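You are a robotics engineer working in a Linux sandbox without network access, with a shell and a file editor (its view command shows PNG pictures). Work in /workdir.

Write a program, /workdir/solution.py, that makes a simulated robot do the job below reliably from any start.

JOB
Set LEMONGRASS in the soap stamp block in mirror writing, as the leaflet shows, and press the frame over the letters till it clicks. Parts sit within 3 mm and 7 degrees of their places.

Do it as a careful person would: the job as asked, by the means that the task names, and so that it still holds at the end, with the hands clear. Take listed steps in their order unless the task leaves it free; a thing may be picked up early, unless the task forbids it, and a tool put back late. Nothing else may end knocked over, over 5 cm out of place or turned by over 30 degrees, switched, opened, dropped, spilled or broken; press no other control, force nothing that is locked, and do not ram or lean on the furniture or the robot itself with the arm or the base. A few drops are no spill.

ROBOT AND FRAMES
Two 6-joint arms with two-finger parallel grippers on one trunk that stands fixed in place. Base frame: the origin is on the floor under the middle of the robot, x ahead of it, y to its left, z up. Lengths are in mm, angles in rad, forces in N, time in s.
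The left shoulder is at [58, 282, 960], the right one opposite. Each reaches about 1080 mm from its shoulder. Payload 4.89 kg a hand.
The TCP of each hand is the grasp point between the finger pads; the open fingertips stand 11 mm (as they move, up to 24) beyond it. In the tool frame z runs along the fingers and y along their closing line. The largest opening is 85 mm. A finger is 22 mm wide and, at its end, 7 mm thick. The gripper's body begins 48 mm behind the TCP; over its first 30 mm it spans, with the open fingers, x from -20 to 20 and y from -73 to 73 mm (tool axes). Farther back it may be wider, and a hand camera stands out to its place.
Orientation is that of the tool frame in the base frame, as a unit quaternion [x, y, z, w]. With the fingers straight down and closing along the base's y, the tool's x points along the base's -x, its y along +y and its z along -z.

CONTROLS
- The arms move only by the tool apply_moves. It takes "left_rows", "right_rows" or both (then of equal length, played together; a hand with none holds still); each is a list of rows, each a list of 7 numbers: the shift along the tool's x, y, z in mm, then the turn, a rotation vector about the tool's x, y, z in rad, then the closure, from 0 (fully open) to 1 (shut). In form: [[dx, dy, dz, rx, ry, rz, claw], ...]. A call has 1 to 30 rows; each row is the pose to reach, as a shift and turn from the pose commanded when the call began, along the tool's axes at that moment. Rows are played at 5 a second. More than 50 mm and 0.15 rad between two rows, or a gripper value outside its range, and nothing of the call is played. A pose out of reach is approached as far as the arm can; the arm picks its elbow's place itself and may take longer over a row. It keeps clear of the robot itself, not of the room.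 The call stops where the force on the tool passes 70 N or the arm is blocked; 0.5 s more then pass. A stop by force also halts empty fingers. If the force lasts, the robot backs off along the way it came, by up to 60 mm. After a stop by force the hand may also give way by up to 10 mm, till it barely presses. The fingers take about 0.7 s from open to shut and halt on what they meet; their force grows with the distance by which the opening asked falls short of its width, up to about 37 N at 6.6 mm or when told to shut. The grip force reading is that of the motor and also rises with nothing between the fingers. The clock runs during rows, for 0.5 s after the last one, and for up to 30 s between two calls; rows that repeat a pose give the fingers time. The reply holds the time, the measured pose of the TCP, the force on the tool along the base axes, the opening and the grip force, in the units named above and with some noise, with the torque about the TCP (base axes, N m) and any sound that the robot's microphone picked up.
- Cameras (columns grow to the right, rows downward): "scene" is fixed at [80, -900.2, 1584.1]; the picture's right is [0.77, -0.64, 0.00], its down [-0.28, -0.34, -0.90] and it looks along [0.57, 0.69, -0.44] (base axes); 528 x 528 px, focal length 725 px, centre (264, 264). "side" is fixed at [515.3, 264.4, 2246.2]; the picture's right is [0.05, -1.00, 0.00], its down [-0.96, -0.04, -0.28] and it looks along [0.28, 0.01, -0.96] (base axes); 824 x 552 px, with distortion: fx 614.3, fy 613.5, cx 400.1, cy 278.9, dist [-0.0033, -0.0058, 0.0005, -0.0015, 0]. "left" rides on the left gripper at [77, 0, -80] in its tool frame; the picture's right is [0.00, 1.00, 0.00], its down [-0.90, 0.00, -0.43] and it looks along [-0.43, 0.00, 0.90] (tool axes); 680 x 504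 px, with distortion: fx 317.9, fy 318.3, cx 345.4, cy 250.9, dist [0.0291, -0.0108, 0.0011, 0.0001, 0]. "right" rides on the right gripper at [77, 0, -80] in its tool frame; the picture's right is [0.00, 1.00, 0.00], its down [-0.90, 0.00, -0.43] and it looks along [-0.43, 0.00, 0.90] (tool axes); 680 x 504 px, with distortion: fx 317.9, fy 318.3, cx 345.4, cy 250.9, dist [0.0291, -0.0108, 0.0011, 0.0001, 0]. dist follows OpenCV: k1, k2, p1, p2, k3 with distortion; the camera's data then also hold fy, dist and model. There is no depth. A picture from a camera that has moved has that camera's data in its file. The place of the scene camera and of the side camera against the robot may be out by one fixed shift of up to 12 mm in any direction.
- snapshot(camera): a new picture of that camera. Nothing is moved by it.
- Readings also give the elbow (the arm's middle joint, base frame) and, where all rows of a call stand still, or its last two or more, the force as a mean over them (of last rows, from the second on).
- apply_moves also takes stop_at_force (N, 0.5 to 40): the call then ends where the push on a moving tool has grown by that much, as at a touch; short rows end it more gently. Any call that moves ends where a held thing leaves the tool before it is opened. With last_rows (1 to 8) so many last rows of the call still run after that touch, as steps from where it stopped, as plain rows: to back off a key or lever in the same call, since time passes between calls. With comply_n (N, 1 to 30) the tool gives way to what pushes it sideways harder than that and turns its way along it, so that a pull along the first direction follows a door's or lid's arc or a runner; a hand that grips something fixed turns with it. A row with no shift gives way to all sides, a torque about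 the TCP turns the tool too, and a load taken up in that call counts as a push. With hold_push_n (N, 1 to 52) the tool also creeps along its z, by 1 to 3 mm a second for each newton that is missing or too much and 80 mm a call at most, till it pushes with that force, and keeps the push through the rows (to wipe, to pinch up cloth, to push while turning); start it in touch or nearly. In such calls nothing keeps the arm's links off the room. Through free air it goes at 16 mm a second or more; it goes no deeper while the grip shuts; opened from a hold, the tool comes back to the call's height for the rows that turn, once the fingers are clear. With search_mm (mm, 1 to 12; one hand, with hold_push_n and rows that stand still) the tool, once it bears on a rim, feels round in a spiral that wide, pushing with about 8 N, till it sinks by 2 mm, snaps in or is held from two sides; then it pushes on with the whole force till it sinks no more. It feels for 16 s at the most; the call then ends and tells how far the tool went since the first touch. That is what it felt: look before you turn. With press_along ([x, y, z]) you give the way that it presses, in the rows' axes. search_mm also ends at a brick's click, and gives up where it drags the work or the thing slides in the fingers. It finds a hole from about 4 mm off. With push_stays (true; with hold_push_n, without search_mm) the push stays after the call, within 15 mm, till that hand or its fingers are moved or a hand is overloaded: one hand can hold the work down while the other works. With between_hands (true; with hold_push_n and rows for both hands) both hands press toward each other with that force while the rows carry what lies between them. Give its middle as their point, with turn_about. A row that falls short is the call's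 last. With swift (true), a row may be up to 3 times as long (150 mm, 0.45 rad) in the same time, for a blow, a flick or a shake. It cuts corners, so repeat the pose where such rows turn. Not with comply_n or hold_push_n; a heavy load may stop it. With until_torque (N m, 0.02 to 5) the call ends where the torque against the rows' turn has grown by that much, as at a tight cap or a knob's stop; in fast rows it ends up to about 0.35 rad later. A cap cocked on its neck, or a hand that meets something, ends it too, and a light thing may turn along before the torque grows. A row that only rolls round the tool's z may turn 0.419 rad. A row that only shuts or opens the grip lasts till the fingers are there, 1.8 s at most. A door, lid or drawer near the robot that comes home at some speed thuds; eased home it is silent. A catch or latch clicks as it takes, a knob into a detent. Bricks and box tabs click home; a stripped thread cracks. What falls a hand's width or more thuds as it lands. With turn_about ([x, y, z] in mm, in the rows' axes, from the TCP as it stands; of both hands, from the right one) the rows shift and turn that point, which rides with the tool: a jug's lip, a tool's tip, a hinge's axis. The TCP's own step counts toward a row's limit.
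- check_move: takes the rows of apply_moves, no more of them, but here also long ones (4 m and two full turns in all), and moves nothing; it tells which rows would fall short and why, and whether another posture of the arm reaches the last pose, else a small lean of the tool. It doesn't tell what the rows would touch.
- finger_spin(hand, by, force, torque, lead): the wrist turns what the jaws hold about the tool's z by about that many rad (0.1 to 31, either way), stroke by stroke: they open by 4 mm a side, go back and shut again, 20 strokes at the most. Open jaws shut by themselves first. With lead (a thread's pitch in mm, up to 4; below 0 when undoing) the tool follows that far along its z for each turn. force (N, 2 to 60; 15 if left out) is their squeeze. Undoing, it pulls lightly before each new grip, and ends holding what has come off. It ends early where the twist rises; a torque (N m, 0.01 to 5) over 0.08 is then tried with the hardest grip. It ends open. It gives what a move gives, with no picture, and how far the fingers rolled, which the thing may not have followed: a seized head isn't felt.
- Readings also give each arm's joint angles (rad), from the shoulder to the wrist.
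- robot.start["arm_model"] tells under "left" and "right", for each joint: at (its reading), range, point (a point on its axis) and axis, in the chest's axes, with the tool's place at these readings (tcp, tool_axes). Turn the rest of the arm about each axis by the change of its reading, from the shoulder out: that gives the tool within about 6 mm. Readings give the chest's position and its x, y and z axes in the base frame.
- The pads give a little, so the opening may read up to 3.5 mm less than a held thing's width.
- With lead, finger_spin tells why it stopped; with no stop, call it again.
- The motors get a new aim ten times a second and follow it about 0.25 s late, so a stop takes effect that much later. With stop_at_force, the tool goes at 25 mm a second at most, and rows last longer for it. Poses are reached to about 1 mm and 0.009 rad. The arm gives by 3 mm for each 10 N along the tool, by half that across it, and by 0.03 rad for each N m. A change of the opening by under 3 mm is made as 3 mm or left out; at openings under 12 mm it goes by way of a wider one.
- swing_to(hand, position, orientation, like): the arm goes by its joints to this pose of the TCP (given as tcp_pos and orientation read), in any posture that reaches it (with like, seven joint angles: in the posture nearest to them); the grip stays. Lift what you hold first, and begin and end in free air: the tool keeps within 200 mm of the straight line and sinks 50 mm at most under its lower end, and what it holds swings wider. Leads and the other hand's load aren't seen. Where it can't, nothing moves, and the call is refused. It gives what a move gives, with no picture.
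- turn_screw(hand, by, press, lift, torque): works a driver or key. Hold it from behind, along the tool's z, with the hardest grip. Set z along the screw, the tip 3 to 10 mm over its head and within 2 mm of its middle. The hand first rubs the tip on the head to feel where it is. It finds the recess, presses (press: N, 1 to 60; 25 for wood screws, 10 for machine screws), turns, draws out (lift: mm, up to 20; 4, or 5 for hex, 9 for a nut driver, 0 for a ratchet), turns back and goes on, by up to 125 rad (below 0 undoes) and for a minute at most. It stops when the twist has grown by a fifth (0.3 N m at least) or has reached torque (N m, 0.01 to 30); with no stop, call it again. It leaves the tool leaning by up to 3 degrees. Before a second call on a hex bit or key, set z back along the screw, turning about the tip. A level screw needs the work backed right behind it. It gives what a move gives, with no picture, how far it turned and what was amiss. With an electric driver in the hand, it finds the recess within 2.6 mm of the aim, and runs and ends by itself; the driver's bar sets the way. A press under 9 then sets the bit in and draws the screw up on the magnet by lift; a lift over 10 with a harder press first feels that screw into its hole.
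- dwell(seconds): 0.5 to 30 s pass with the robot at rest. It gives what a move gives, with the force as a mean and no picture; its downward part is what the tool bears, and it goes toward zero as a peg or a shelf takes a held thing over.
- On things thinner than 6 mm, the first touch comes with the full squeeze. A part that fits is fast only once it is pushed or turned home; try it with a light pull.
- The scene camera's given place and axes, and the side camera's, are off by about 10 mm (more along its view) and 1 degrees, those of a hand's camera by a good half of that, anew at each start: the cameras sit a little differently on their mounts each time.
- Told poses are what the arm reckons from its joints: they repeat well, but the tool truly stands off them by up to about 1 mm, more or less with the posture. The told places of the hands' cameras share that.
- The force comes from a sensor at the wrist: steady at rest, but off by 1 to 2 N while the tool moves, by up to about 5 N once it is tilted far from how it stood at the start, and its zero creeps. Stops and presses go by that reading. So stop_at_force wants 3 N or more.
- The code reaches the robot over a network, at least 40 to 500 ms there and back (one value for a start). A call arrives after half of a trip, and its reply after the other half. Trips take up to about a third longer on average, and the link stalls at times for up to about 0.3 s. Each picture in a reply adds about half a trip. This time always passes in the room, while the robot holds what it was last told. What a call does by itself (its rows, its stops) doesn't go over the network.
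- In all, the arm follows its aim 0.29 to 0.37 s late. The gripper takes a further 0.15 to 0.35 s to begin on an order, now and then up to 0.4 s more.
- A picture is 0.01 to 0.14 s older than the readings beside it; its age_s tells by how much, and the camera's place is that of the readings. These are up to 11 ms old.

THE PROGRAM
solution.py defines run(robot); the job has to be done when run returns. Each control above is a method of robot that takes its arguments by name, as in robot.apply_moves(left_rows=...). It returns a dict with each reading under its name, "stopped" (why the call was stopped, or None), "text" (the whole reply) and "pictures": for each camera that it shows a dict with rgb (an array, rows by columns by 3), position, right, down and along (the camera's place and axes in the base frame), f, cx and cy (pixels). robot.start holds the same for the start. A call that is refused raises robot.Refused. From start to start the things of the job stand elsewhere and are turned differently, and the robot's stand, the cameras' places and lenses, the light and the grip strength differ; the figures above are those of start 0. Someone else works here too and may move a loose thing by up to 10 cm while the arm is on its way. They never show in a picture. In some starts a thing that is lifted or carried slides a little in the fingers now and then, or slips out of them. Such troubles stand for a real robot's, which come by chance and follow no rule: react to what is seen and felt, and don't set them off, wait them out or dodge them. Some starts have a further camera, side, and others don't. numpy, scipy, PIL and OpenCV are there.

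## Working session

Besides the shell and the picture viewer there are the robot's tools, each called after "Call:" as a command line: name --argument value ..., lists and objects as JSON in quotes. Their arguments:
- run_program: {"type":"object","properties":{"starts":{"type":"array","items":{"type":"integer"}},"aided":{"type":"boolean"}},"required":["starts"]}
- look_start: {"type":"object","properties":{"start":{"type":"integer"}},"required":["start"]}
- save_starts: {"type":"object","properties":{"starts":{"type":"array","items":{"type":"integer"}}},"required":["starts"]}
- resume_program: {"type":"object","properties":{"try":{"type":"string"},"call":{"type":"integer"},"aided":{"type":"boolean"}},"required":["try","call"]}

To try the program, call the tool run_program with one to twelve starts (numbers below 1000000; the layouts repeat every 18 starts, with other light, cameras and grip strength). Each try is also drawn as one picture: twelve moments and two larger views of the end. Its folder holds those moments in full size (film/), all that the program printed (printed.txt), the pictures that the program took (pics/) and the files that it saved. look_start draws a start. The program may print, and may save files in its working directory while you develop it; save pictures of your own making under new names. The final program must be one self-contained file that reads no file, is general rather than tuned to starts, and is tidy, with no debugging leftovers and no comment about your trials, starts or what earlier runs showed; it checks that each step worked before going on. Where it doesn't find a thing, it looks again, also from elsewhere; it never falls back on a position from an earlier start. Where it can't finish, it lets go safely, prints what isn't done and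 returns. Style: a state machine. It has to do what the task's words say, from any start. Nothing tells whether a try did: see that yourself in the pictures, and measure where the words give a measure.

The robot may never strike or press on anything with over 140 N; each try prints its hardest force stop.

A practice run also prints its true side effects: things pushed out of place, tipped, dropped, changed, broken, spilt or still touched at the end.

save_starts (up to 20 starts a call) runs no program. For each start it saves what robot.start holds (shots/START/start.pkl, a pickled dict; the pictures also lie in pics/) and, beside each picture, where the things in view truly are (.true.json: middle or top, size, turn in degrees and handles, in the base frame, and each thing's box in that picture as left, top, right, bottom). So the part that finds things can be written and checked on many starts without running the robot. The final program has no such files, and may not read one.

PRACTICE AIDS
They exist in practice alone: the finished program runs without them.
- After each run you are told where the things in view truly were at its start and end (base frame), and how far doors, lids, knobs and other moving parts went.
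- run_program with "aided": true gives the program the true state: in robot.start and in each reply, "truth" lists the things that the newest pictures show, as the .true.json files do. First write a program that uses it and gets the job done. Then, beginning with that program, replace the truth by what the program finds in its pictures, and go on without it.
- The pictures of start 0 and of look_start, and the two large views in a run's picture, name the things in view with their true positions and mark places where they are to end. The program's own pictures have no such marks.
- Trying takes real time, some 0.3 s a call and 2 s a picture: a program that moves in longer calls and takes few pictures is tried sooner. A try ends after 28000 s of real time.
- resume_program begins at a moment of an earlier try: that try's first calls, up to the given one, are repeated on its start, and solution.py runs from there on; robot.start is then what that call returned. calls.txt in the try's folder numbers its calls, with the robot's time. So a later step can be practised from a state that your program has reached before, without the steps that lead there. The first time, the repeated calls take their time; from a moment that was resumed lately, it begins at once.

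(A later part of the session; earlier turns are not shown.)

View /workdir/v/a.png

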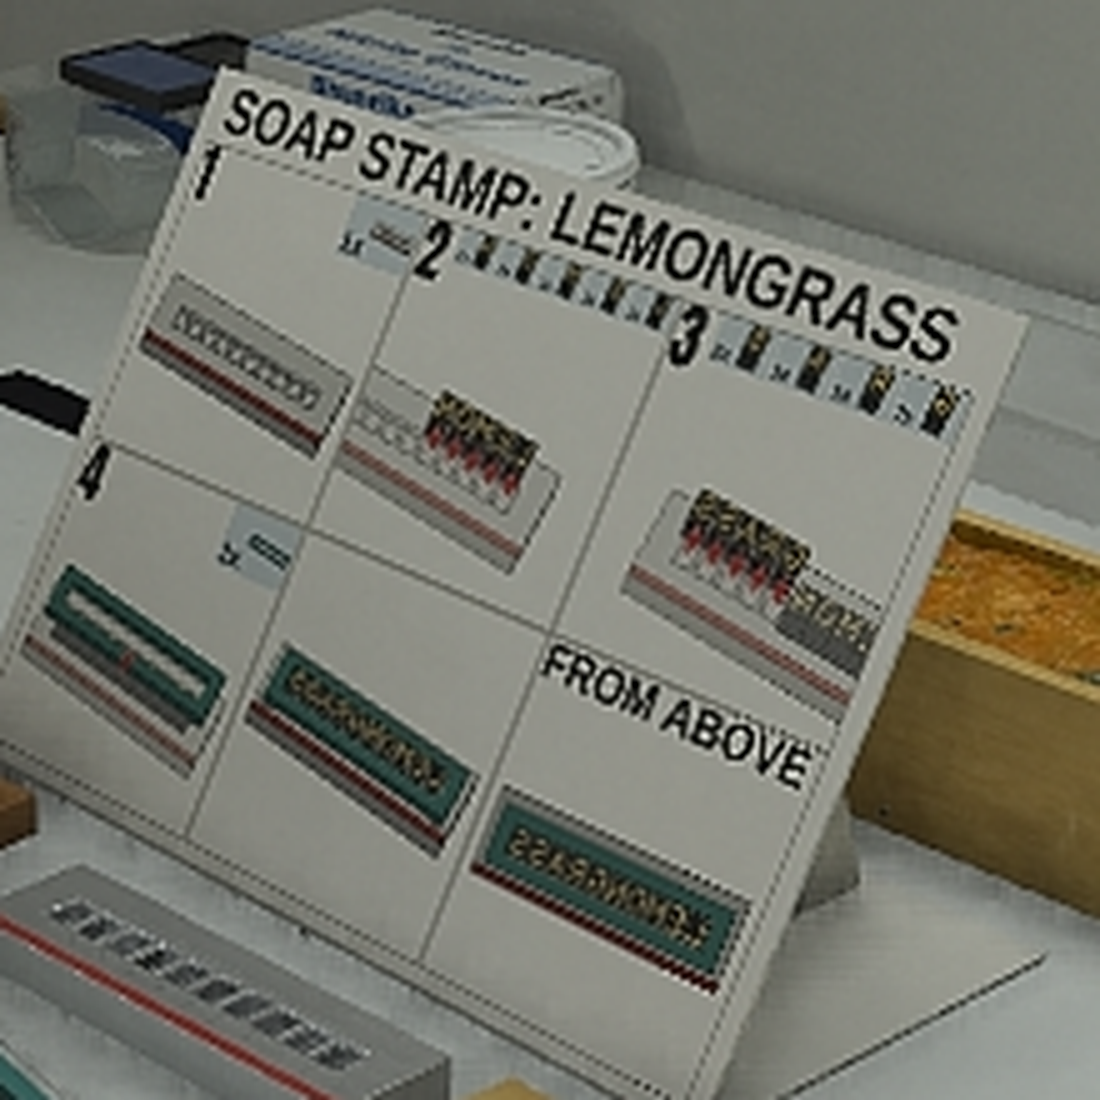

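View /workdir/v/b.png

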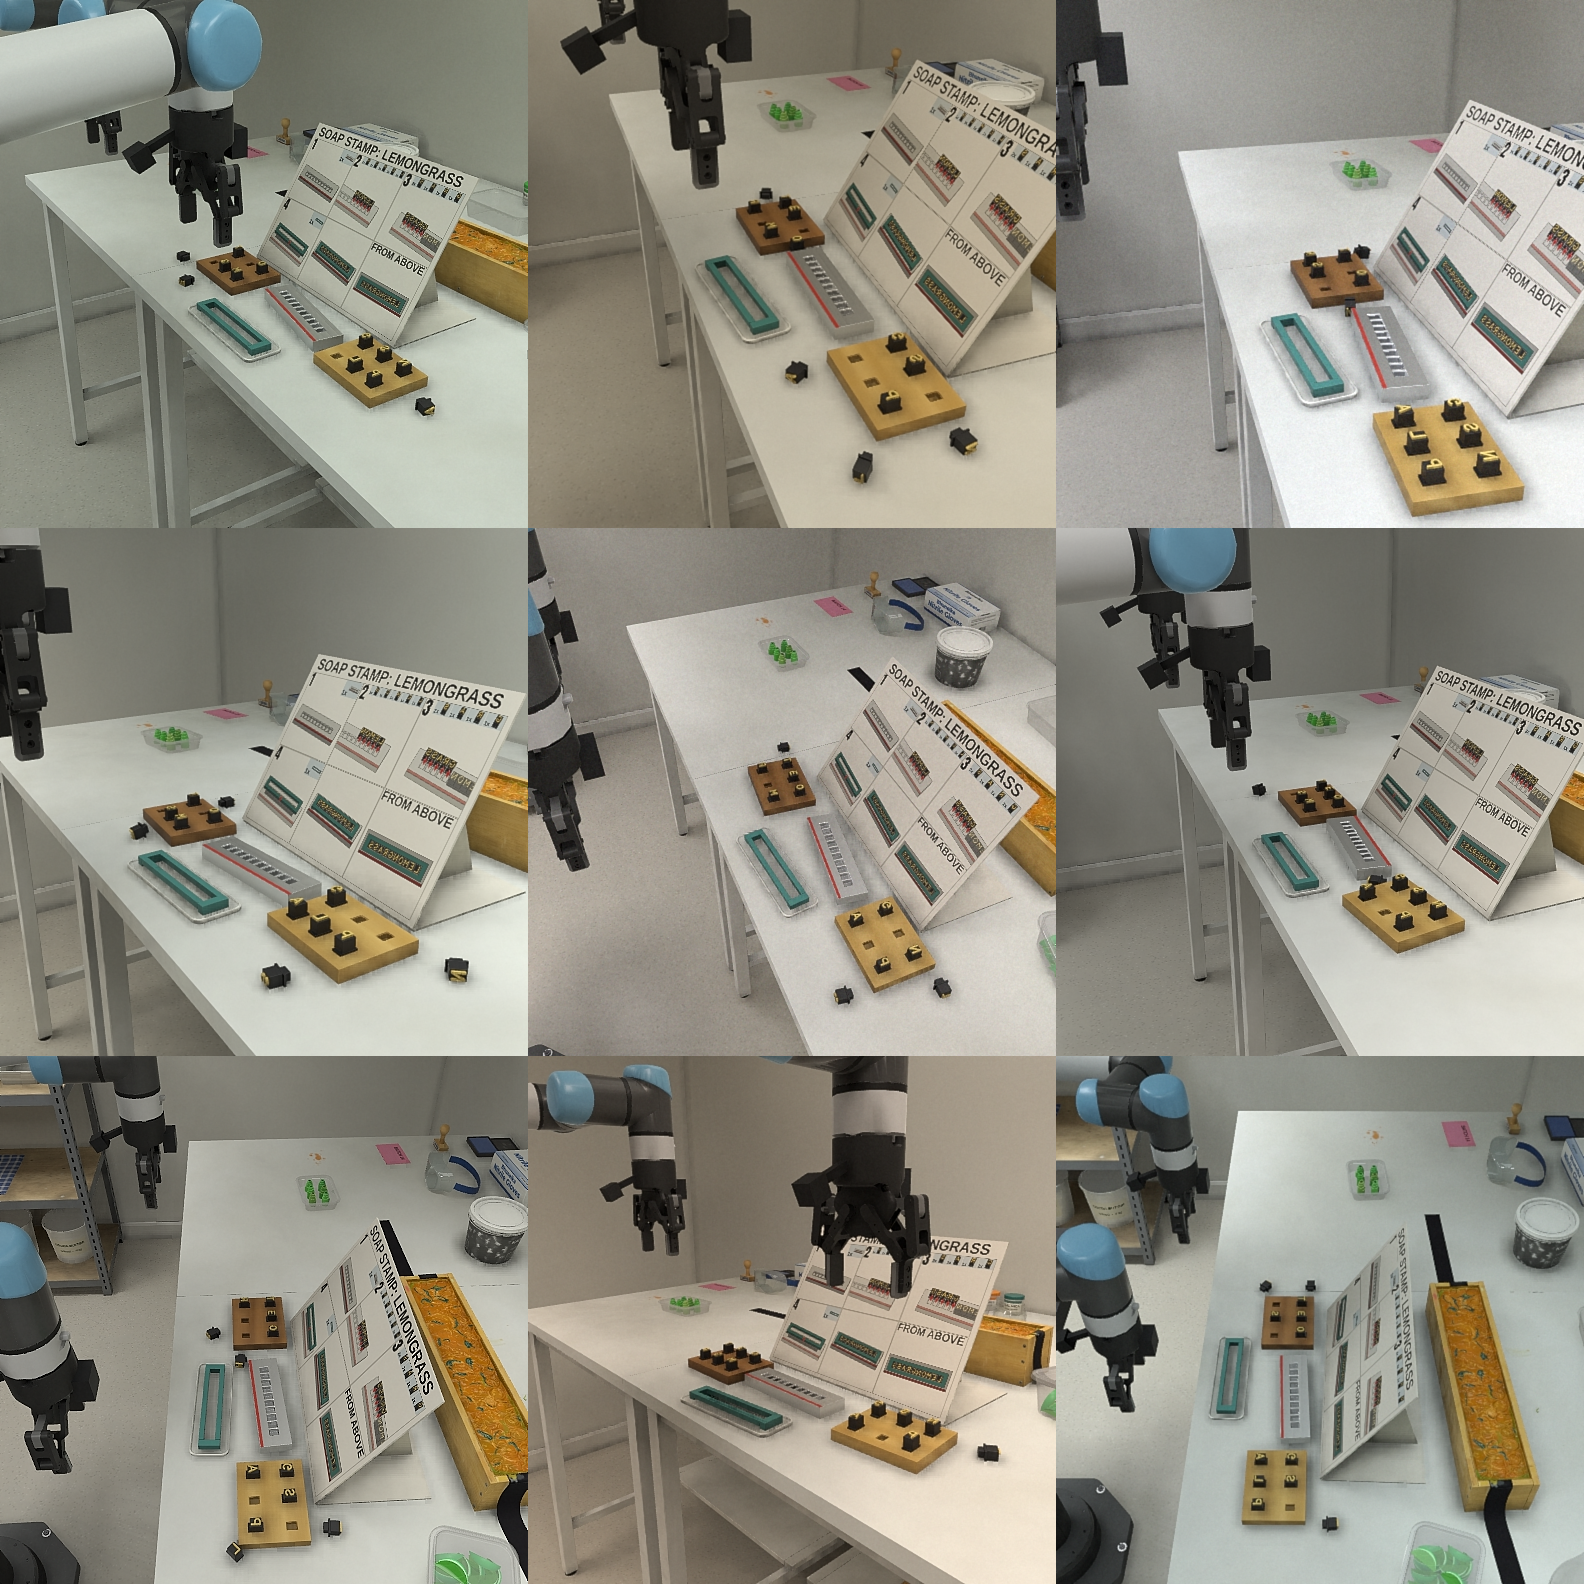

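```bash
cd /workdir; cat > solution.py <<'E'
import numpy as np, pickle
from scipy.spatial.transform import Rotation as Ro
DOWN=np.array([[-1.,0,0],[0,1,0],[0,0,-1]])
def rz(a): return Ro.from_euler('z',a,degrees=True).as_matrix()
def ry(a): return Ro.from_euler('y',a,degrees=True).as_matrix()
class B:
    def __init__(s,robot):
        s.r=robot; s.last=robot.start; s.grip={'left':0,'right':0}; s.log=[]
    def pose(s,h): return np.array(s.last[h+'_tcp_pos']),Ro.from_quat(s.last[h+'_orientation']).as_matrix()
    def move(s,h,p,R,g=None,**k):
        p0,R0=s.pose(h)
        if g is not None: s.grip[h]=g
        d=R0.T@(np.array(p,float)-p0); w=Ro.from_matrix(R0.T@R).as_rotvec()
        n=int(max(np.linalg.norm(d)/40,np.linalg.norm(w)/0.13))+1
        rows=[list(d*i/n)+list(w*i/n)+[s.grip[h]] for i in range(1,n+1)]
        rows+= [rows[-1]]*2
        s.last=s.r.apply_moves(**{h+'_rows':rows},**k)
        p1,R1=s.pose(h)
        print(h,'err',np.round(p1-p,2),np.round(Ro.from_matrix(R1@R.T).as_rotvec(),4),s.last['stopped'],list(s.last.get('pictures',{})),s.last['t'])
    def snap(s,h):
        r=s.r.snapshot(camera=h); s.log.append(r); return r
    def view(s,h,target,R,dist):
        cam=np.array([77,0,-80.]); al=np.array([-0.4305,0,0.9026])
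        p=np.array(target)-R@(cam+al*dist)
        s.move(h,p,R); return s.snap(h)
def run(robot):
    b=B(robot)
    print(robot.start.keys())
    print(robot.start.get('truth'))
    r=b.view('right',[900,-5,1020],ry(-40)@DOWN,330)
    print(b.last['text']); print(r['text']); print(r.keys())
    b.view('right',[890,-100,960],ry(-30)@DOWN,220)
    b.view('right',[890,0,960],ry(-30)@DOWN,220)
    b.view('right',[920,0,1060],ry(-40)@DOWN,220)
    b.view('right',[920,-100,1060],ry(-40)@DOWN,220)
    b.move('right',[760,-5,1100],DOWN)
    b.move('right',[793,-6,945],DOWN); b.snap('right')
    b.view('right',[793,-6,920],ry(15)@DOWN,170)
    b.move('right',[694,22,945],DOWN); b.snap('right')
    b.move('right',[652,-90,945],DOWN); b.snap('right')
    b.move('right',[652,-90,945],rz(90)@DOWN); b.snap('right')
    b.move('right',[700,-150,1000],DOWN)
    b.move('right',[760,-195,960],DOWN); b.snap('right')
    b.move('right',[773,-309,945],DOWN); b.snap('right')
    b.move('right',[773,-309,945],rz(33)@DOWN); b.snap('right')
    b.move('right',[773,-309,945],rz(-57)@DOWN); b.snap('right')
    b.move('right',[773,-309,945],rz(123)@DOWN); b.snap('right')
    b.move('right',[700,-309,1050],DOWN)
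    b.move('right',[500,-309,1100],DOWN,g=0.7); b.snap('right')
    b.move('right',[500,-309,1100],DOWN,g=1); b.snap('right')
    pickle.dump(b.log,open('log.pkl','wb'))
E
```

```text
(no output)
```

Call:
run_program --starts '[0]' --aided true

```text
start 0: the program ran to its end; ended at 60 s after 37 calls; force stops 0; side effects: none; picture: runs/003_start0/film.png
truly, at the start (base frame, mm): soap stamp block middle [793.0, -6.0, 910.0], turned -87.0 degrees; letter l middle [876.0, -292.0, 907.0], turned 180.0 degrees; letter e middle [807.0, 224.0, 924.0], turned 94.0 degrees; letter m middle [766.0, 136.0, 911.0], turned 104.0 degrees; letter o middle [810.0, 179.0, 924.0], turned -86.0 degrees; letter n middle [773.0, -309.0, 907.0], turned -57.0 degrees; letter g middle [652.0, -90.0, 911.0], turned 79.0 degrees; letter r middle [748.0, 265.0, 924.0], turned -86.0 degrees; letter a middle [752.0, -150.0, 924.0], turned -90.0 degrees; letter s middle [751.0, 220.0, 924.0], turned -86.0 degrees; letter s middle [808.0, -195.0, 924.0], turned -90.0 degrees; stamp frame middle [694.0, 22.0, 910.0], turned -98.0 degrees; brown letter holder middle [779.0, 222.0, 909.0], turned -86.0 degrees; letter t middle [803.0, 269.0, 924.0], turned -86.0 degrees; letter p middle [752.0, -240.0, 924.0], turned -90.0 degrees; narrow white tray middle [694.0, 22.0, 903.0], turned -98.0 degrees
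truly, at the end (base frame, mm): soap stamp block middle [793.0, -6.0, 910.0], turned -87.0 degrees; letter l middle [876.0, -292.0, 907.0], turned 180.0 degrees; letter e middle [807.0, 224.0, 924.0], turned 94.0 degrees; letter m middle [766.0, 136.0, 911.0], turned 104.0 degrees; letter o middle [810.0, 179.0, 924.0], turned -86.0 degrees; letter n middle [773.0, -309.0, 907.0], turned -57.0 degrees; letter g middle [652.0, -90.0, 911.0], turned 79.0 degrees; letter r middle [748.0, 265.0, 924.0], turned -86.0 degrees; letter a middle [752.0, -150.0, 924.0], turned -90.0 degrees; letter s middle [751.0, 220.0, 924.0], turned -86.0 degrees; letter s middle [808.0, -195.0, 924.0], turned -90.0 degrees; stamp frame middle [694.0, 22.0, 910.0], turned -98.0 degrees; letter p middle [751.0, -240.0, 924.0], turned -89.0 degrees; beige letter holder middle [780.0, -195.0, 909.0], turned -90.0 degrees; brown letter holder middle [779.0, 222.0, 909.0], turned -86.0 degrees; letter t middle [803.0, 269.0, 924.0], turned -86.0 degrees
ot_top_z': [910.0, 938.0]}, {'name': 'letter p', 'centre': [752.0, -240.0, 924.0], 'size': [15.0, 24.0, 28.0], 'yaw': -90.0, 'tilt': 0, 'foot_top_z': [910.0, 938.0]}, {'name': 'narrow white tray', 'centre': [694.0, 22.0, 903.0], 'size': [210.0, 70.0, 7.0], 'yaw': -98.0, 'tilt': 0, 'foot_top_z': [900.0, 907.0]}]
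right err [-0.42 -0.7   0.23] [ 0.0007  0.0021 -0.0019] None [] 2.8
t: 2.8
left_tcp_pos: [485.7, 280.0, 1153.8]
left_orientation: [0.0, 1.0, 0.0, 0.001]
left_ft_force: [0.6, 0.0, 0.7]
left_mean force: [0.45, -0.08, 0.56]
left_torque: [0.01, 0.09, 0.0]
left_width: 85.2
left_finger_force: 0.2
left_joint angles: [0.014, -0.152, 0.0, 1.684, 1.532, 1.571, 0.014]
left_elbow: [-5.2, 414.0, 1380.1]
right_tcp_pos: [709.7, -5.7, 1145.3]
right_orientation: [0.001, 0.94, 0.0, 0.341]
right_ft_force: [-2.6, 2.4, 3.7]
right_mean force: [-1.96, 2.84, 4.01]
right_torque: [-0.24, 0.03, -0.2]
right_width: 85.2
right_finger_force: 0.0
right_joint angles: [0.489, 0.403, 0.0, 1.372, 2.412, 1.876, 0.387]
right_elbow: [203.9, -336.0, 1351.1]
right joints allow a turn about the tool's z of: [2.618, -3.316]
chest position: [-0.1, 0.2, 959.9]
chest axes: [[1.0, 0.0, 0.0], [0.0, 1.0, 0.0], [0.0, 0.0, 1.0]]
taken
dict_keys(['stopped', 'text', 'taken', 'truth', 'pictures'])
right err [1.12 0.2  0.67] [ 0.0005 -0.0047 -0.0019] None [] 5.5
right err [-0.68  0.5  -0.53] [ 0.0004 -0.0003  0.0063] None [] 7.8
right err [ 0.28 -0.3   0.35] [ 0.0014  0.0021 -0.0038] None [] 10.1
right err [-0.42 -0.2  -0.45] [ 0.0032  0.0021 -0.0031] None [] 12.4
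right err [-0.1 -0.2 -0.8] [-0.006 -0.002  0.004] None [] 15.3
right err [ 0.1 -0.1  0.6] [ 0.    -0.002  0.004] None [] 17.4
right err [-10.49  -0.3  -20.05] [ 0.0042 -0.1196  0.0015] None [] 19.0
right err [0.1 0.2 0.5] [-0.002  0.002 -0.01 ] None [] 21.6
right err [ 0.3 -0.3  0.1] [-0.002  0.004  0.   ] None [] 23.9
right err [-0.1 -0.1  0.1] [ 0.0057 -0.0028  0.0057] None [] 28.2
right err [-0.1  0.4 -0.2] [-0.002 -0.002  0.002] None [] 32.5
right err [-0.4 -0.4  0.1] [-0.002 -0.002  0.002] None [] 34.4
right err [-0.2  0.   0.1] [ 0.002  0.006 -0.006] None [] 36.6
right err [-0.1  0.  -0.4] [-0.0025  0.0013  0.0043] None [] 39.3
right err [0.  0.2 0. ] [-0.001  -0.0018  0.0005] None [] 43.6
right err [ 0.5 -0.1  0.6] [ 0.0035 -0.0019 -0.0058] None [] 50.3
right err [-0.1  0.2 -0.7] [-0.004 -0.004  0.004] None [] 55.4
right err [-0.7 -0.3  1.3] [ 0.004  0.004 -0.006] None [] 57.9
right err [0.8 0.3 0. ] [-0.002 -0.002  0.004] None [] 59.8
```

```bash
cd /workdir; ls runs/003_start0 runs/003_start0/pics | head -80; cat runs/003_start0/calls.txt | head -8; cat > mont.py <<'E'
import sys
from PIL import Image, ImageDraw
def mont(files,out,cols=2,scale=1.0,crop=None):
    ims=[Image.open(f).convert('RGB') for f in files]
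    if crop: ims=[m.crop(crop) for m in ims]
    ims=[m.resize((int(m.width*scale),int(m.height*scale)),Image.LANCZOS) for m in ims]
    w=max(m.width for m in ims);h=max(m.height for m in ims)
    W=Image.new('RGB',(w*cols,h*((len(ims)+cols-1)//cols)))
    for i,m in enumerate(ims):
        ImageDraw.Draw(m).text((3,3),files[i].split('/')[-1],fill=(255,0,255))
        W.paste(m,(i%cols*w,i//cols*h))
    W.save(out)
if __name__=='__main__':
    import argparse
    a=argparse.ArgumentParser();a.add_argument('f',nargs='+');a.add_argument('-o',default='v/a.png');a.add_argument('-c',type=int,default=2);a.add_argument('-s',type=float,default=1);a.add_argument('-k',default=None)
    a=a.parse_args(); mont(a.f,a.o,a.c,a.s,tuple(map(int,a.k.split(','))) if a.k else None)
E
python3 mont.py $(ls runs/003_start0/pics/*right.png | sed -n 2,7p) -o v/a.png
```

```text
runs/003_start0:
calls.txt
film
film.png
log.pkl
pics
printed.txt
solution.py

runs/003_start0/pics:
000_left.json
000_left.png
000_right.json
000_right.png
000_scene.json
000_scene.png
000_side.json
000_side.png
002_right.json
002_right.png
005_right.json
005_right.png
007_right.json
007_right.png
009_right.json
009_right.png
012_right.json
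012_right.png
015_right.json
015_right.png
018_right.json
018_right.png
020_right.json
020_right.png
023_right.json
023_right.png
025_right.json
025_right.png
029_right.json
029_right.png
031_right.json
031_right.png
034_right.json
034_right.png
036_right.json
036_right.png
039_right.json
039_right.png
043_right.json
043_right.png
045_right.json
045_right.png
1 2.8 s apply_moves
2 3.1 s snapshot
3 5.5 s apply_moves
4 5.8 s snapshot
5 7.8 s apply_moves
6 8.1 s snapshot
7 10.1 s apply_moves
8 10.4 s snapshot
```

View /workdir/v/a.png

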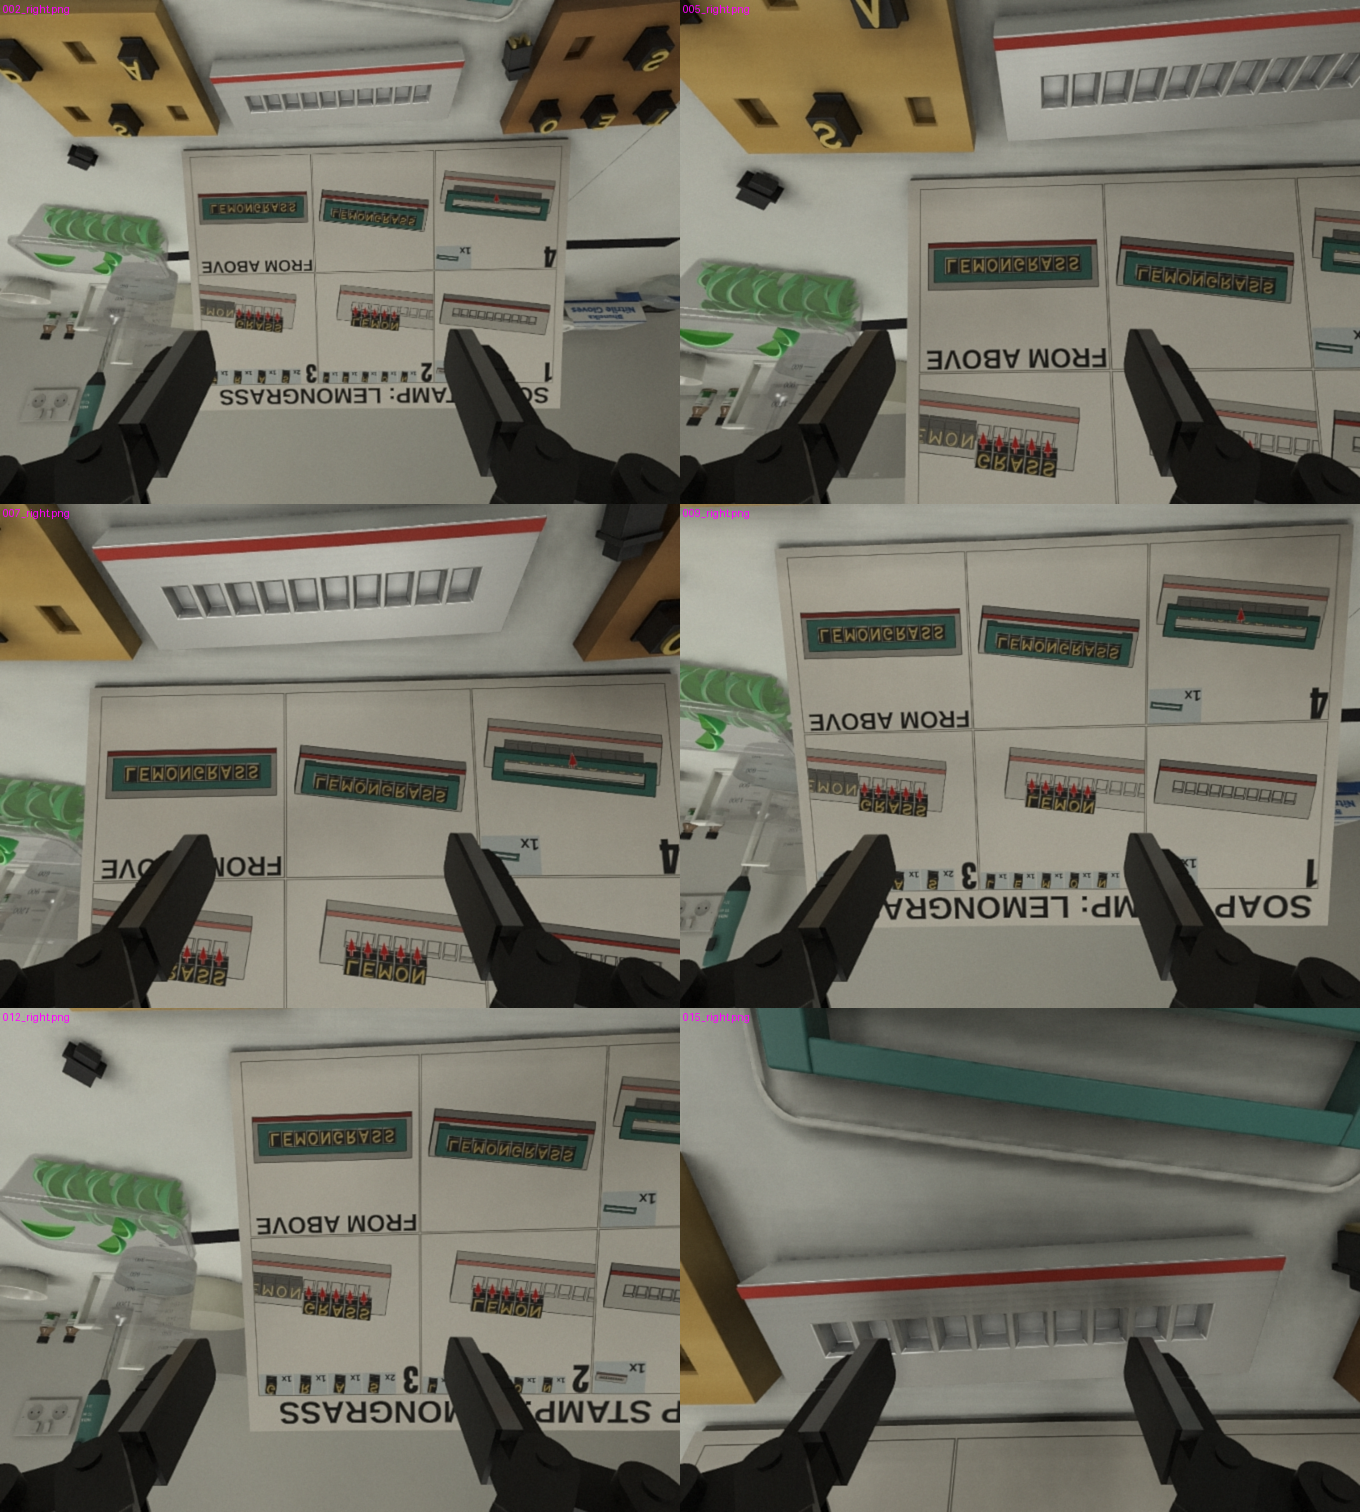

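```bash
cd /workdir; python3 mont.py $(ls runs/003_start0/pics/*right.png | sed -n 9,12p) -o v/a.png; python3 mont.py $(ls runs/003_start0/pics/*right.png | sed -n '10,11p;13,16p') -o v/b.png -k 245,250,445,450 -s 2.5 -c 3; python3 mont.py $(ls runs/003_start0/pics/*right.png | sed -n 17,18p) -o v/c.png
```

```text
(no output)
```

View /workdir/v/a.png

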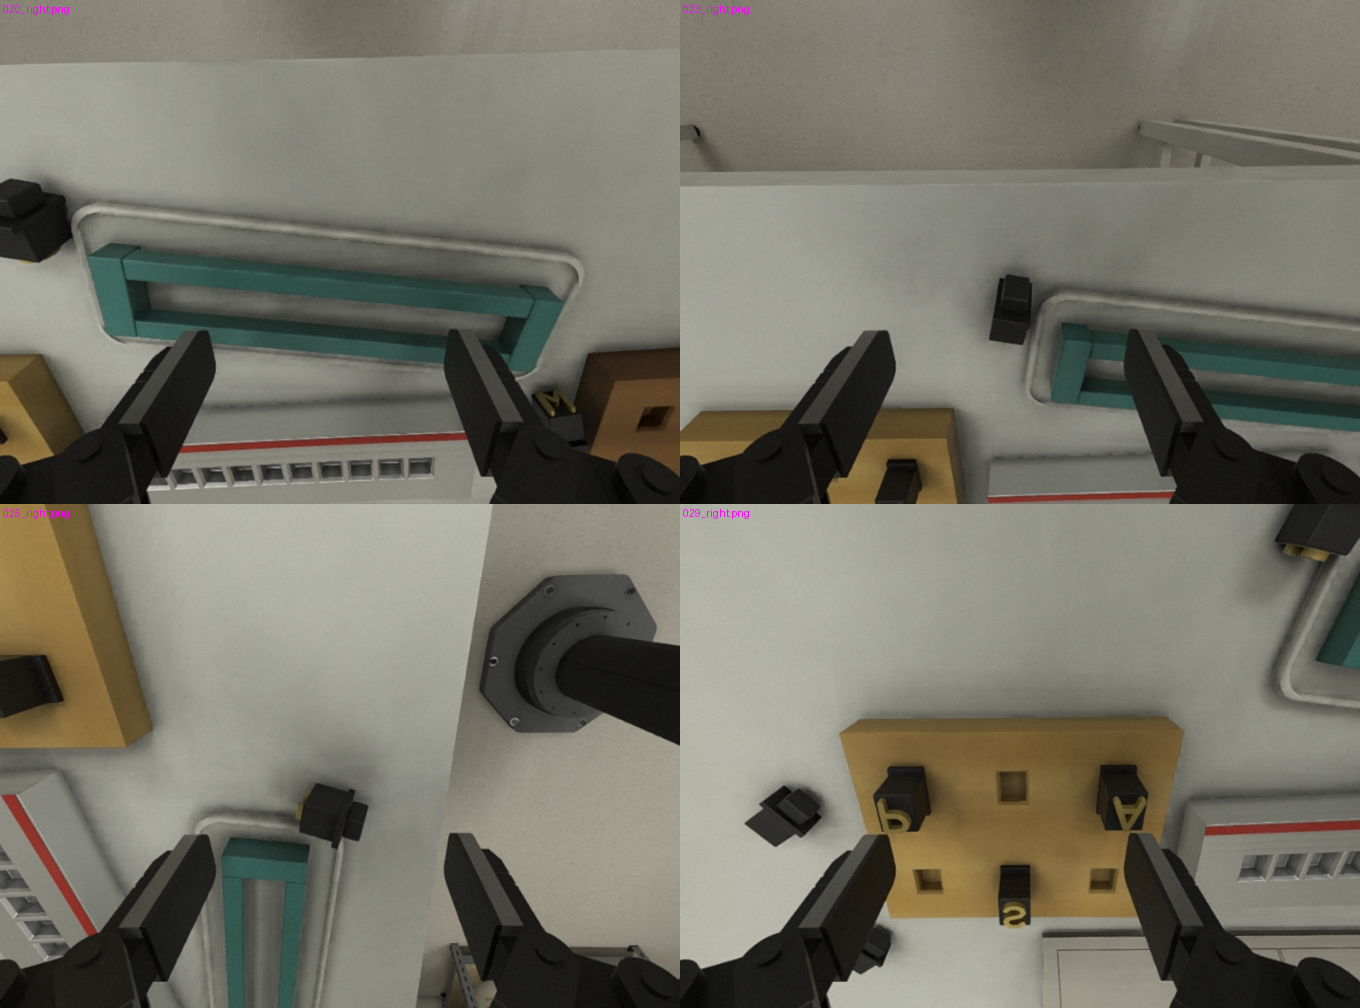

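View /workdir/v/b.png

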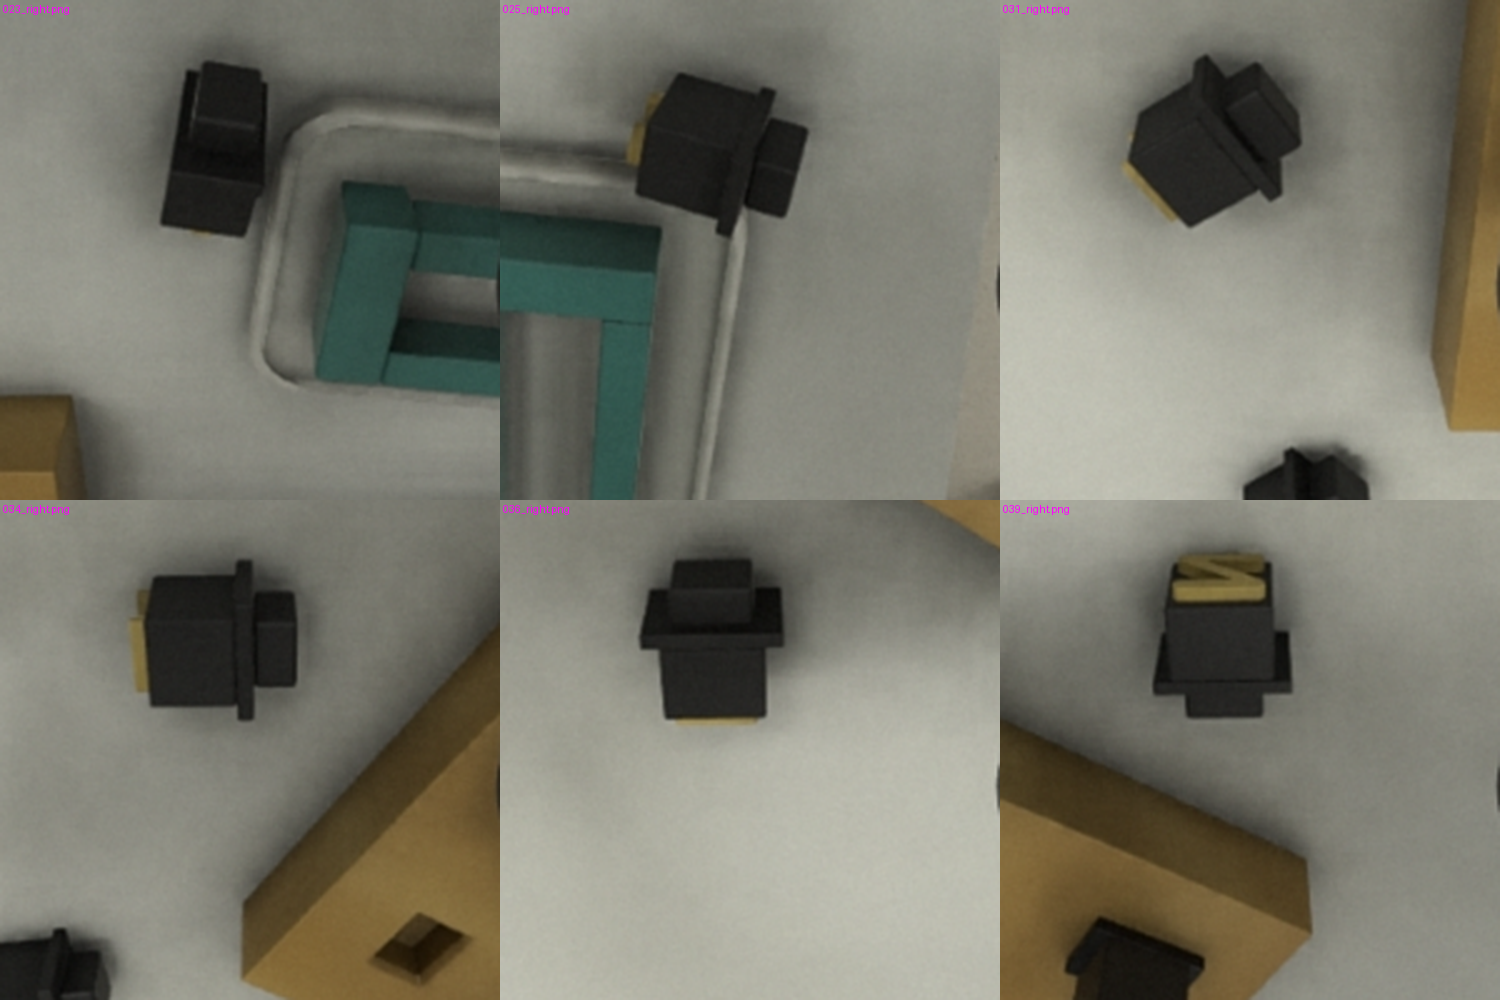

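View /workdir/v/c.png

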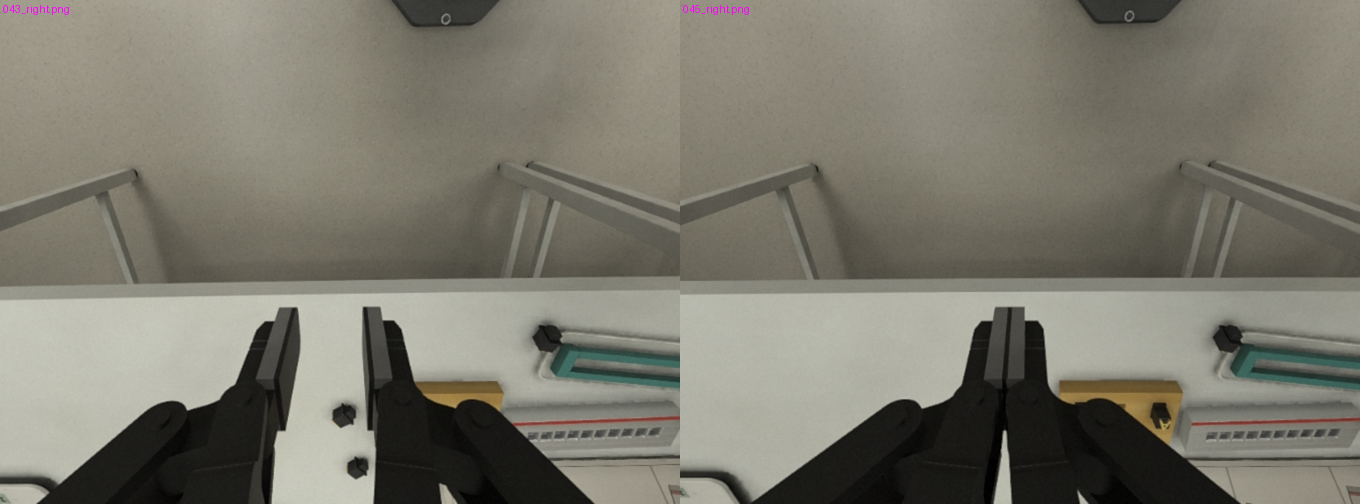

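```bash
cd /workdir; python3 mont.py runs/003_start0/pics/015_right.png -o v/a.png -k 40,220,400,400 -s 4 -c 1;  python3 mont.py runs/003_start0/pics/043_right.png -o v/b.png -k 220,290,440,450 -s 5 -c 1; cat > kin.py <<'E'
import numpy as np,pickle
from scipy.spatial.transform import Rotation as Ro
from scipy.optimize import least_squares
d=pickle.load(open('shots/0/start.pkl','rb'))
def fk(m,q):
    T=np.eye(4)
    for i in range(7):
        a=np.array(m['axis'][i]);p=np.array(m['point'][i])
        R=Ro.from_rotvec(a*(q[i]-m['at'][i])).as_matrix();A=np.eye(4);A[:3,:3]=R;A[:3,3]=p-R@p;T=T@A
    E=np.eye(4);E[:3,:3]=np.array(m['tool_axes']).T;E[:3,3]=m['tcp']
    return T@E
for h in('left','right'):
    m=d['arm_model'][h];P=np.array(m['point'])
    print(h,[np.round(np.linalg.norm(P[i+1]-P[i]),1) for i in range(6)],np.linalg.norm(P[6]-m['tcp']))
    print(np.round(fk(m,[0,0,0,0,0,0,0]),2))
    print(np.round(fk(m,[0,0,0,np.pi/2,np.pi/2,np.pi/2,0]),2))
print(np.round(fk(d['arm_model']['right'],[0.489, 0.403, 0.0, 1.372, 2.412, 1.876, 0.387]),2))
E
python3 kin.py
```

```text
left [np.float64(138.0), np.float64(0.0), np.float64(444.8), np.float64(392.0), np.float64(127.0), np.float64(141.4)] 142.0001760562289
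[[ -1.    -0.     0.   159.99]
 [ -0.     0.    -1.    44.07]
 [  0.    -1.    -0.   817.13]
 [  0.     0.     0.     1.  ]]
[[ -1.    -0.     0.   552.03]
 [ -0.     1.     0.   286.03]
 [ -0.     0.    -1.   183.06]
 [  0.     0.     0.     1.  ]]
right [np.float64(138.0), np.float64(0.0), np.float64(444.7), np.float64(392.0), np.float64(127.0), np.float64(141.4)] 142.10003518648406
[[ -1.     0.    -0.   159.98]
 [ -0.    -0.     1.   -44.01]
 [  0.     1.     0.   817.09]
 [  0.     0.     0.     1.  ]]
[[  -1.      0.     -0.    551.97]
 [   0.      1.      0.   -286.02]
 [   0.      0.     -1.    182.89]
 [   0.      0.      0.      1.  ]]
[[-7.7000e-01 -0.0000e+00  6.4000e-01  7.0943e+02]
 [-0.0000e+00  1.0000e+00  0.0000e+00 -5.0300e+00]
 [-6.4000e-01  0.0000e+00 -7.7000e-01  1.8527e+02]
 [ 0.0000e+00  0.0000e+00  0.0000e+00  1.0000e+00]]
```

View /workdir/v/a.png

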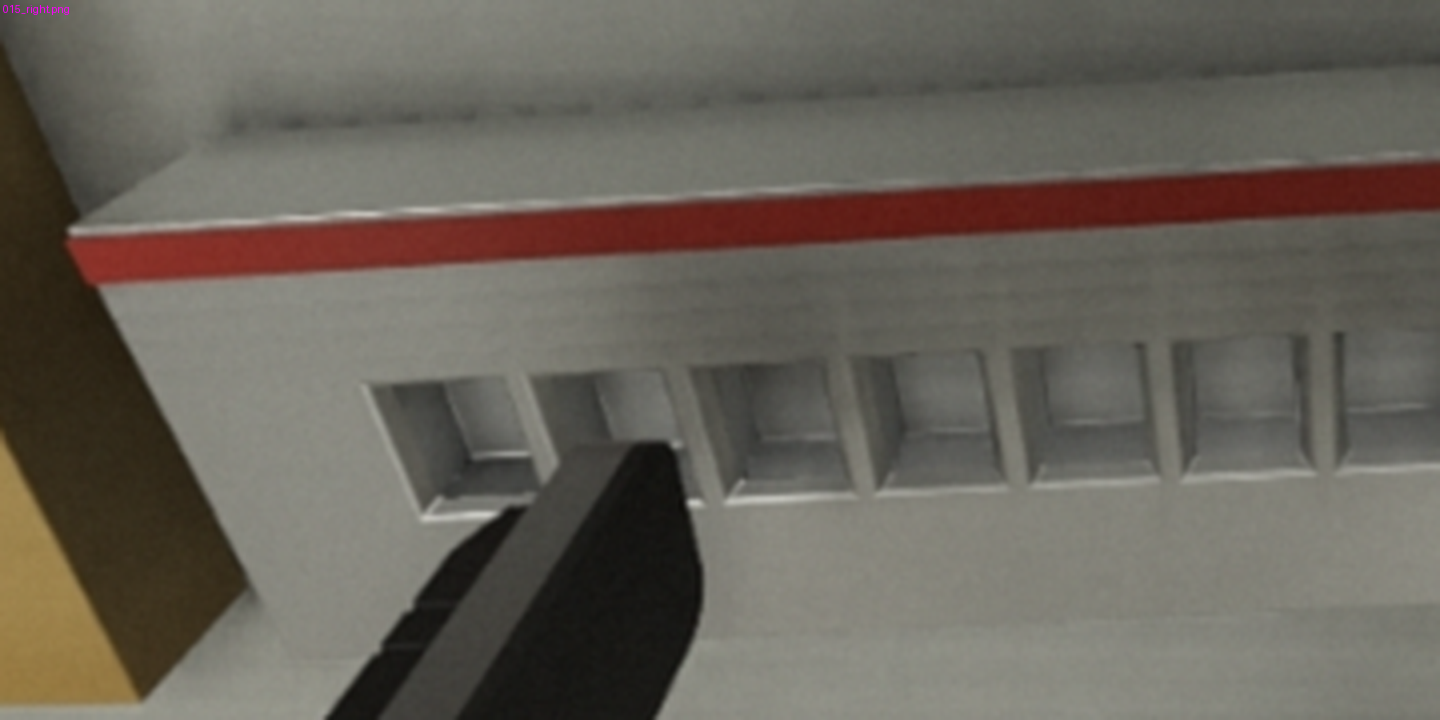

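View /workdir/v/b.png

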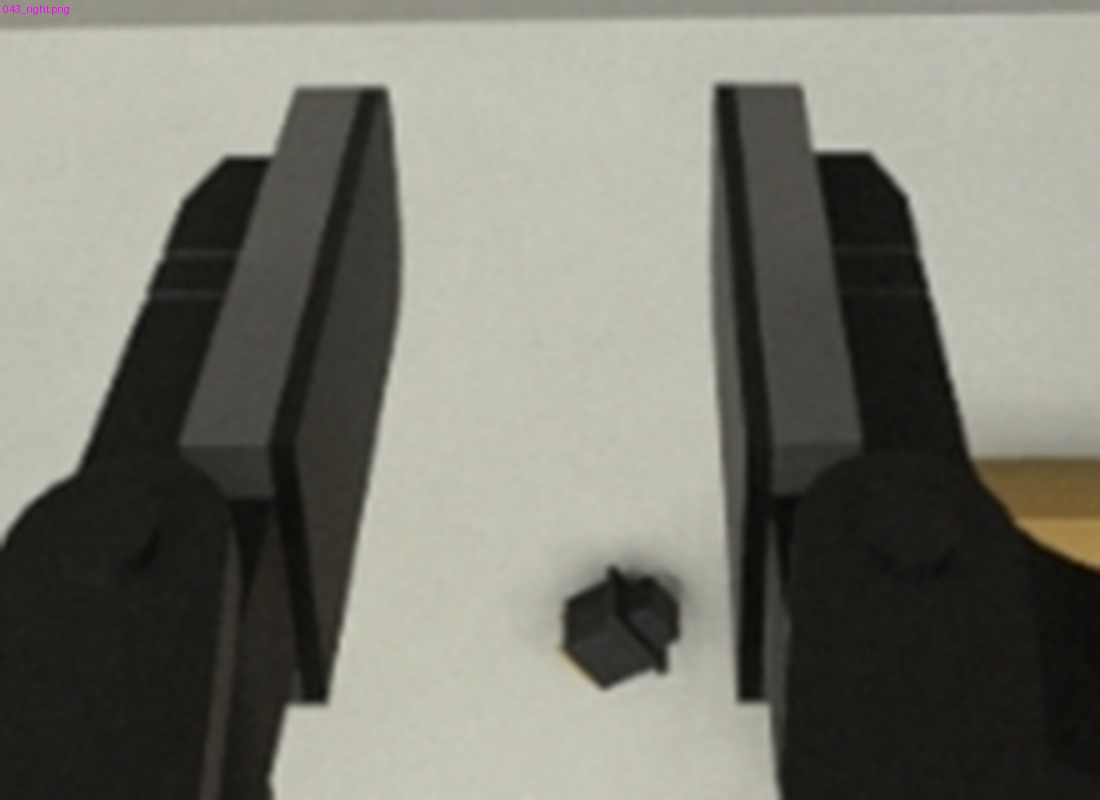

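```bash
cd /workdir; mkdir -p dev; cat > dev/base.py <<'E'
import numpy as np, pickle
from scipy.spatial.transform import Rotation as Ro
DOWN=np.array([[-1.,0,0],[0,1,0],[0,0,-1]])
def rz(a): return Ro.from_euler('z',a,degrees=True).as_matrix()
def ry(a): return Ro.from_euler('y',a,degrees=True).as_matrix()
def rx(a): return Ro.from_euler('x',a,degrees=True).as_matrix()
class B:
    def __init__(s,robot):
        s.r=robot; s.last=robot.start; s.grip={'left':0,'right':0}; s.log=[]
        s.cmd={h:s.pose(h) for h in s.grip}
    def pose(s,h): return np.array(s.last[h+'_tcp_pos']),Ro.from_quat(s.last[h+'_orientation']).as_matrix()
    def move(s,h,p,R=None,g=None,hold=2,step=40,tag='',**k):
        p0,R0=s.cmd[h]; p=np.array(p,float)
        if R is None: R=R0
        if g is not None: s.grip[h]=g
        d=R0.T@(p-p0); w=Ro.from_matrix(R0.T@R).as_rotvec()
        n=int(max(np.linalg.norm(d)/step,np.linalg.norm(w)/0.13))+1
        rows=[list(d*i/n)+list(w*i/n)+[s.grip[h]] for i in range(1,n+1)]
        rows+= [rows[-1]]*hold
        s.last=s.r.apply_moves(**{h+'_rows':rows[:30]},**k)
        p1,R1=s.pose(h)
        s.cmd[h]=(p,R) if not s.last['stopped'] else (p1,R1)
        print(tag,h,'at',p1,'err',np.round(p1-p,2),np.round(Ro.from_matrix(R1@R.T).as_rotvec(),3),'F',s.last[h+'_ft_force'],'w',s.last[h+'_width'],s.last[h+'_finger_force'],s.last['stopped'],'t',s.last['t'],s.last.get('sound',''))
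    def snap(s,h,tag=''):
        r=s.r.snapshot(camera=h); s.log.append(dict(pic=r['pictures'][h],hand=h,tag=tag,read={k:v for k,v in s.last.items() if k not in('pictures','truth')})); return r
    def view(s,h,target,R,dist,tag=''):
        cam=np.array([77,0,-80.]); al=np.array([-0.4305,0,0.9026])
        p=np.array(target)-R@(cam+al*dist)
        s.move(h,p,R); return s.snap(h,tag)
    def save(s): pickle.dump(s.log,open('log.pkl','wb'))
E
cat dev/base.py - > solution.py <<'E'
def run(robot):
    b=B(robot); h='right'
    b.move('left',[400,400,1200])
    b.move(h,[640,-180,1000],DOWN)
    for g in (0,0.25,0.5,0.6,0.7,0.78,1):
        b.move(h,[620,-220,990],DOWN,g=g,hold=5); b.snap(h,'fingers')
    p=np.array([620,-220,990.])
    for d in ([0.3,0,0],[0.3,0,0],[0.3,0,0],[0,0,0],[-0.3,0,0],[-0.3,0,0],[0,0.3,0],[0,0.3,0],[0,-1,0],[0,0,-0.5],[0,0,-0.5],[0,0,10],[0,0,-10]):
        p=p+d; b.move(h,p,tag='small')
    c=[677,28,920]
    b.move(h,[620,-100,1050],g=0)
    for yaw,tilt,dist in ((0,0,260),(0,0,190),(0,20,190),(0,-20,200),(45,0,200),(90,0,200),(90,20,200),(-45,0,200),(-90,0,220)):
        b.view(h,c,rz(yaw)@ry(tilt)@DOWN,dist,'block')
    b.move(h,[677,-20,950],rz(-90)@DOWN,g=0.7); b.snap(h,'block')
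    b.move(h,[677,-20,950],rz(0)@DOWN,g=0.7); b.snap(h,'block')
    b.move(h,[677,60,950],rz(90)@DOWN,g=0.7); b.snap(h,'block')
    b.move(h,[640,0,1030],DOWN,g=0)
    c=[565,43,910]
    for yaw,tilt,dist in ((0,0,190),(0,20,190),(0,-30,190),(45,0,200),(90,0,200),(-60,0,200)):
        b.view(h,c,rz(yaw)@ry(tilt)@DOWN,dist,'frame')
    c=[671,-196,920]
    for yaw,tilt,dist in ((0,0,200),(0,20,200),(90,0,200),(-90,0,200)):
        b.view(h,c,rz(yaw)@ry(tilt)@DOWN,dist,'holder')
    c=[728,-310,907]
    for yaw,tilt,dist in ((-108,0,160),(-60,0,160),(-18,0,160),(-18,15,170),(30,0,160),(72,0,160),(72,-25,160),(120,0,160)):
        b.view(h,c,rz(yaw)@ry(tilt)@DOWN,dist,'letter')
    b.move(h,[450,-350,1150],DOWN)
    h='left'
    c=[680,215,920]
    for yaw,tilt,dist in ((0,0,200),(0,20,200),(90,0,200),(-90,0,200)):
        b.view(h,c,rz(yaw)@ry(tilt)@DOWN,dist,'holder')
    c=[677,28,920]
    for yaw,tilt,dist in ((-90,0,220),(-45,0,200),(0,0,260),(0,0,190),(0,20,190),(0,-20,200),(45,0,200),(90,0,200)):
        b.view(h,c,rz(yaw)@ry(tilt)@DOWN,dist,'block')
    b.save()
E
```

```text
(no output)
```

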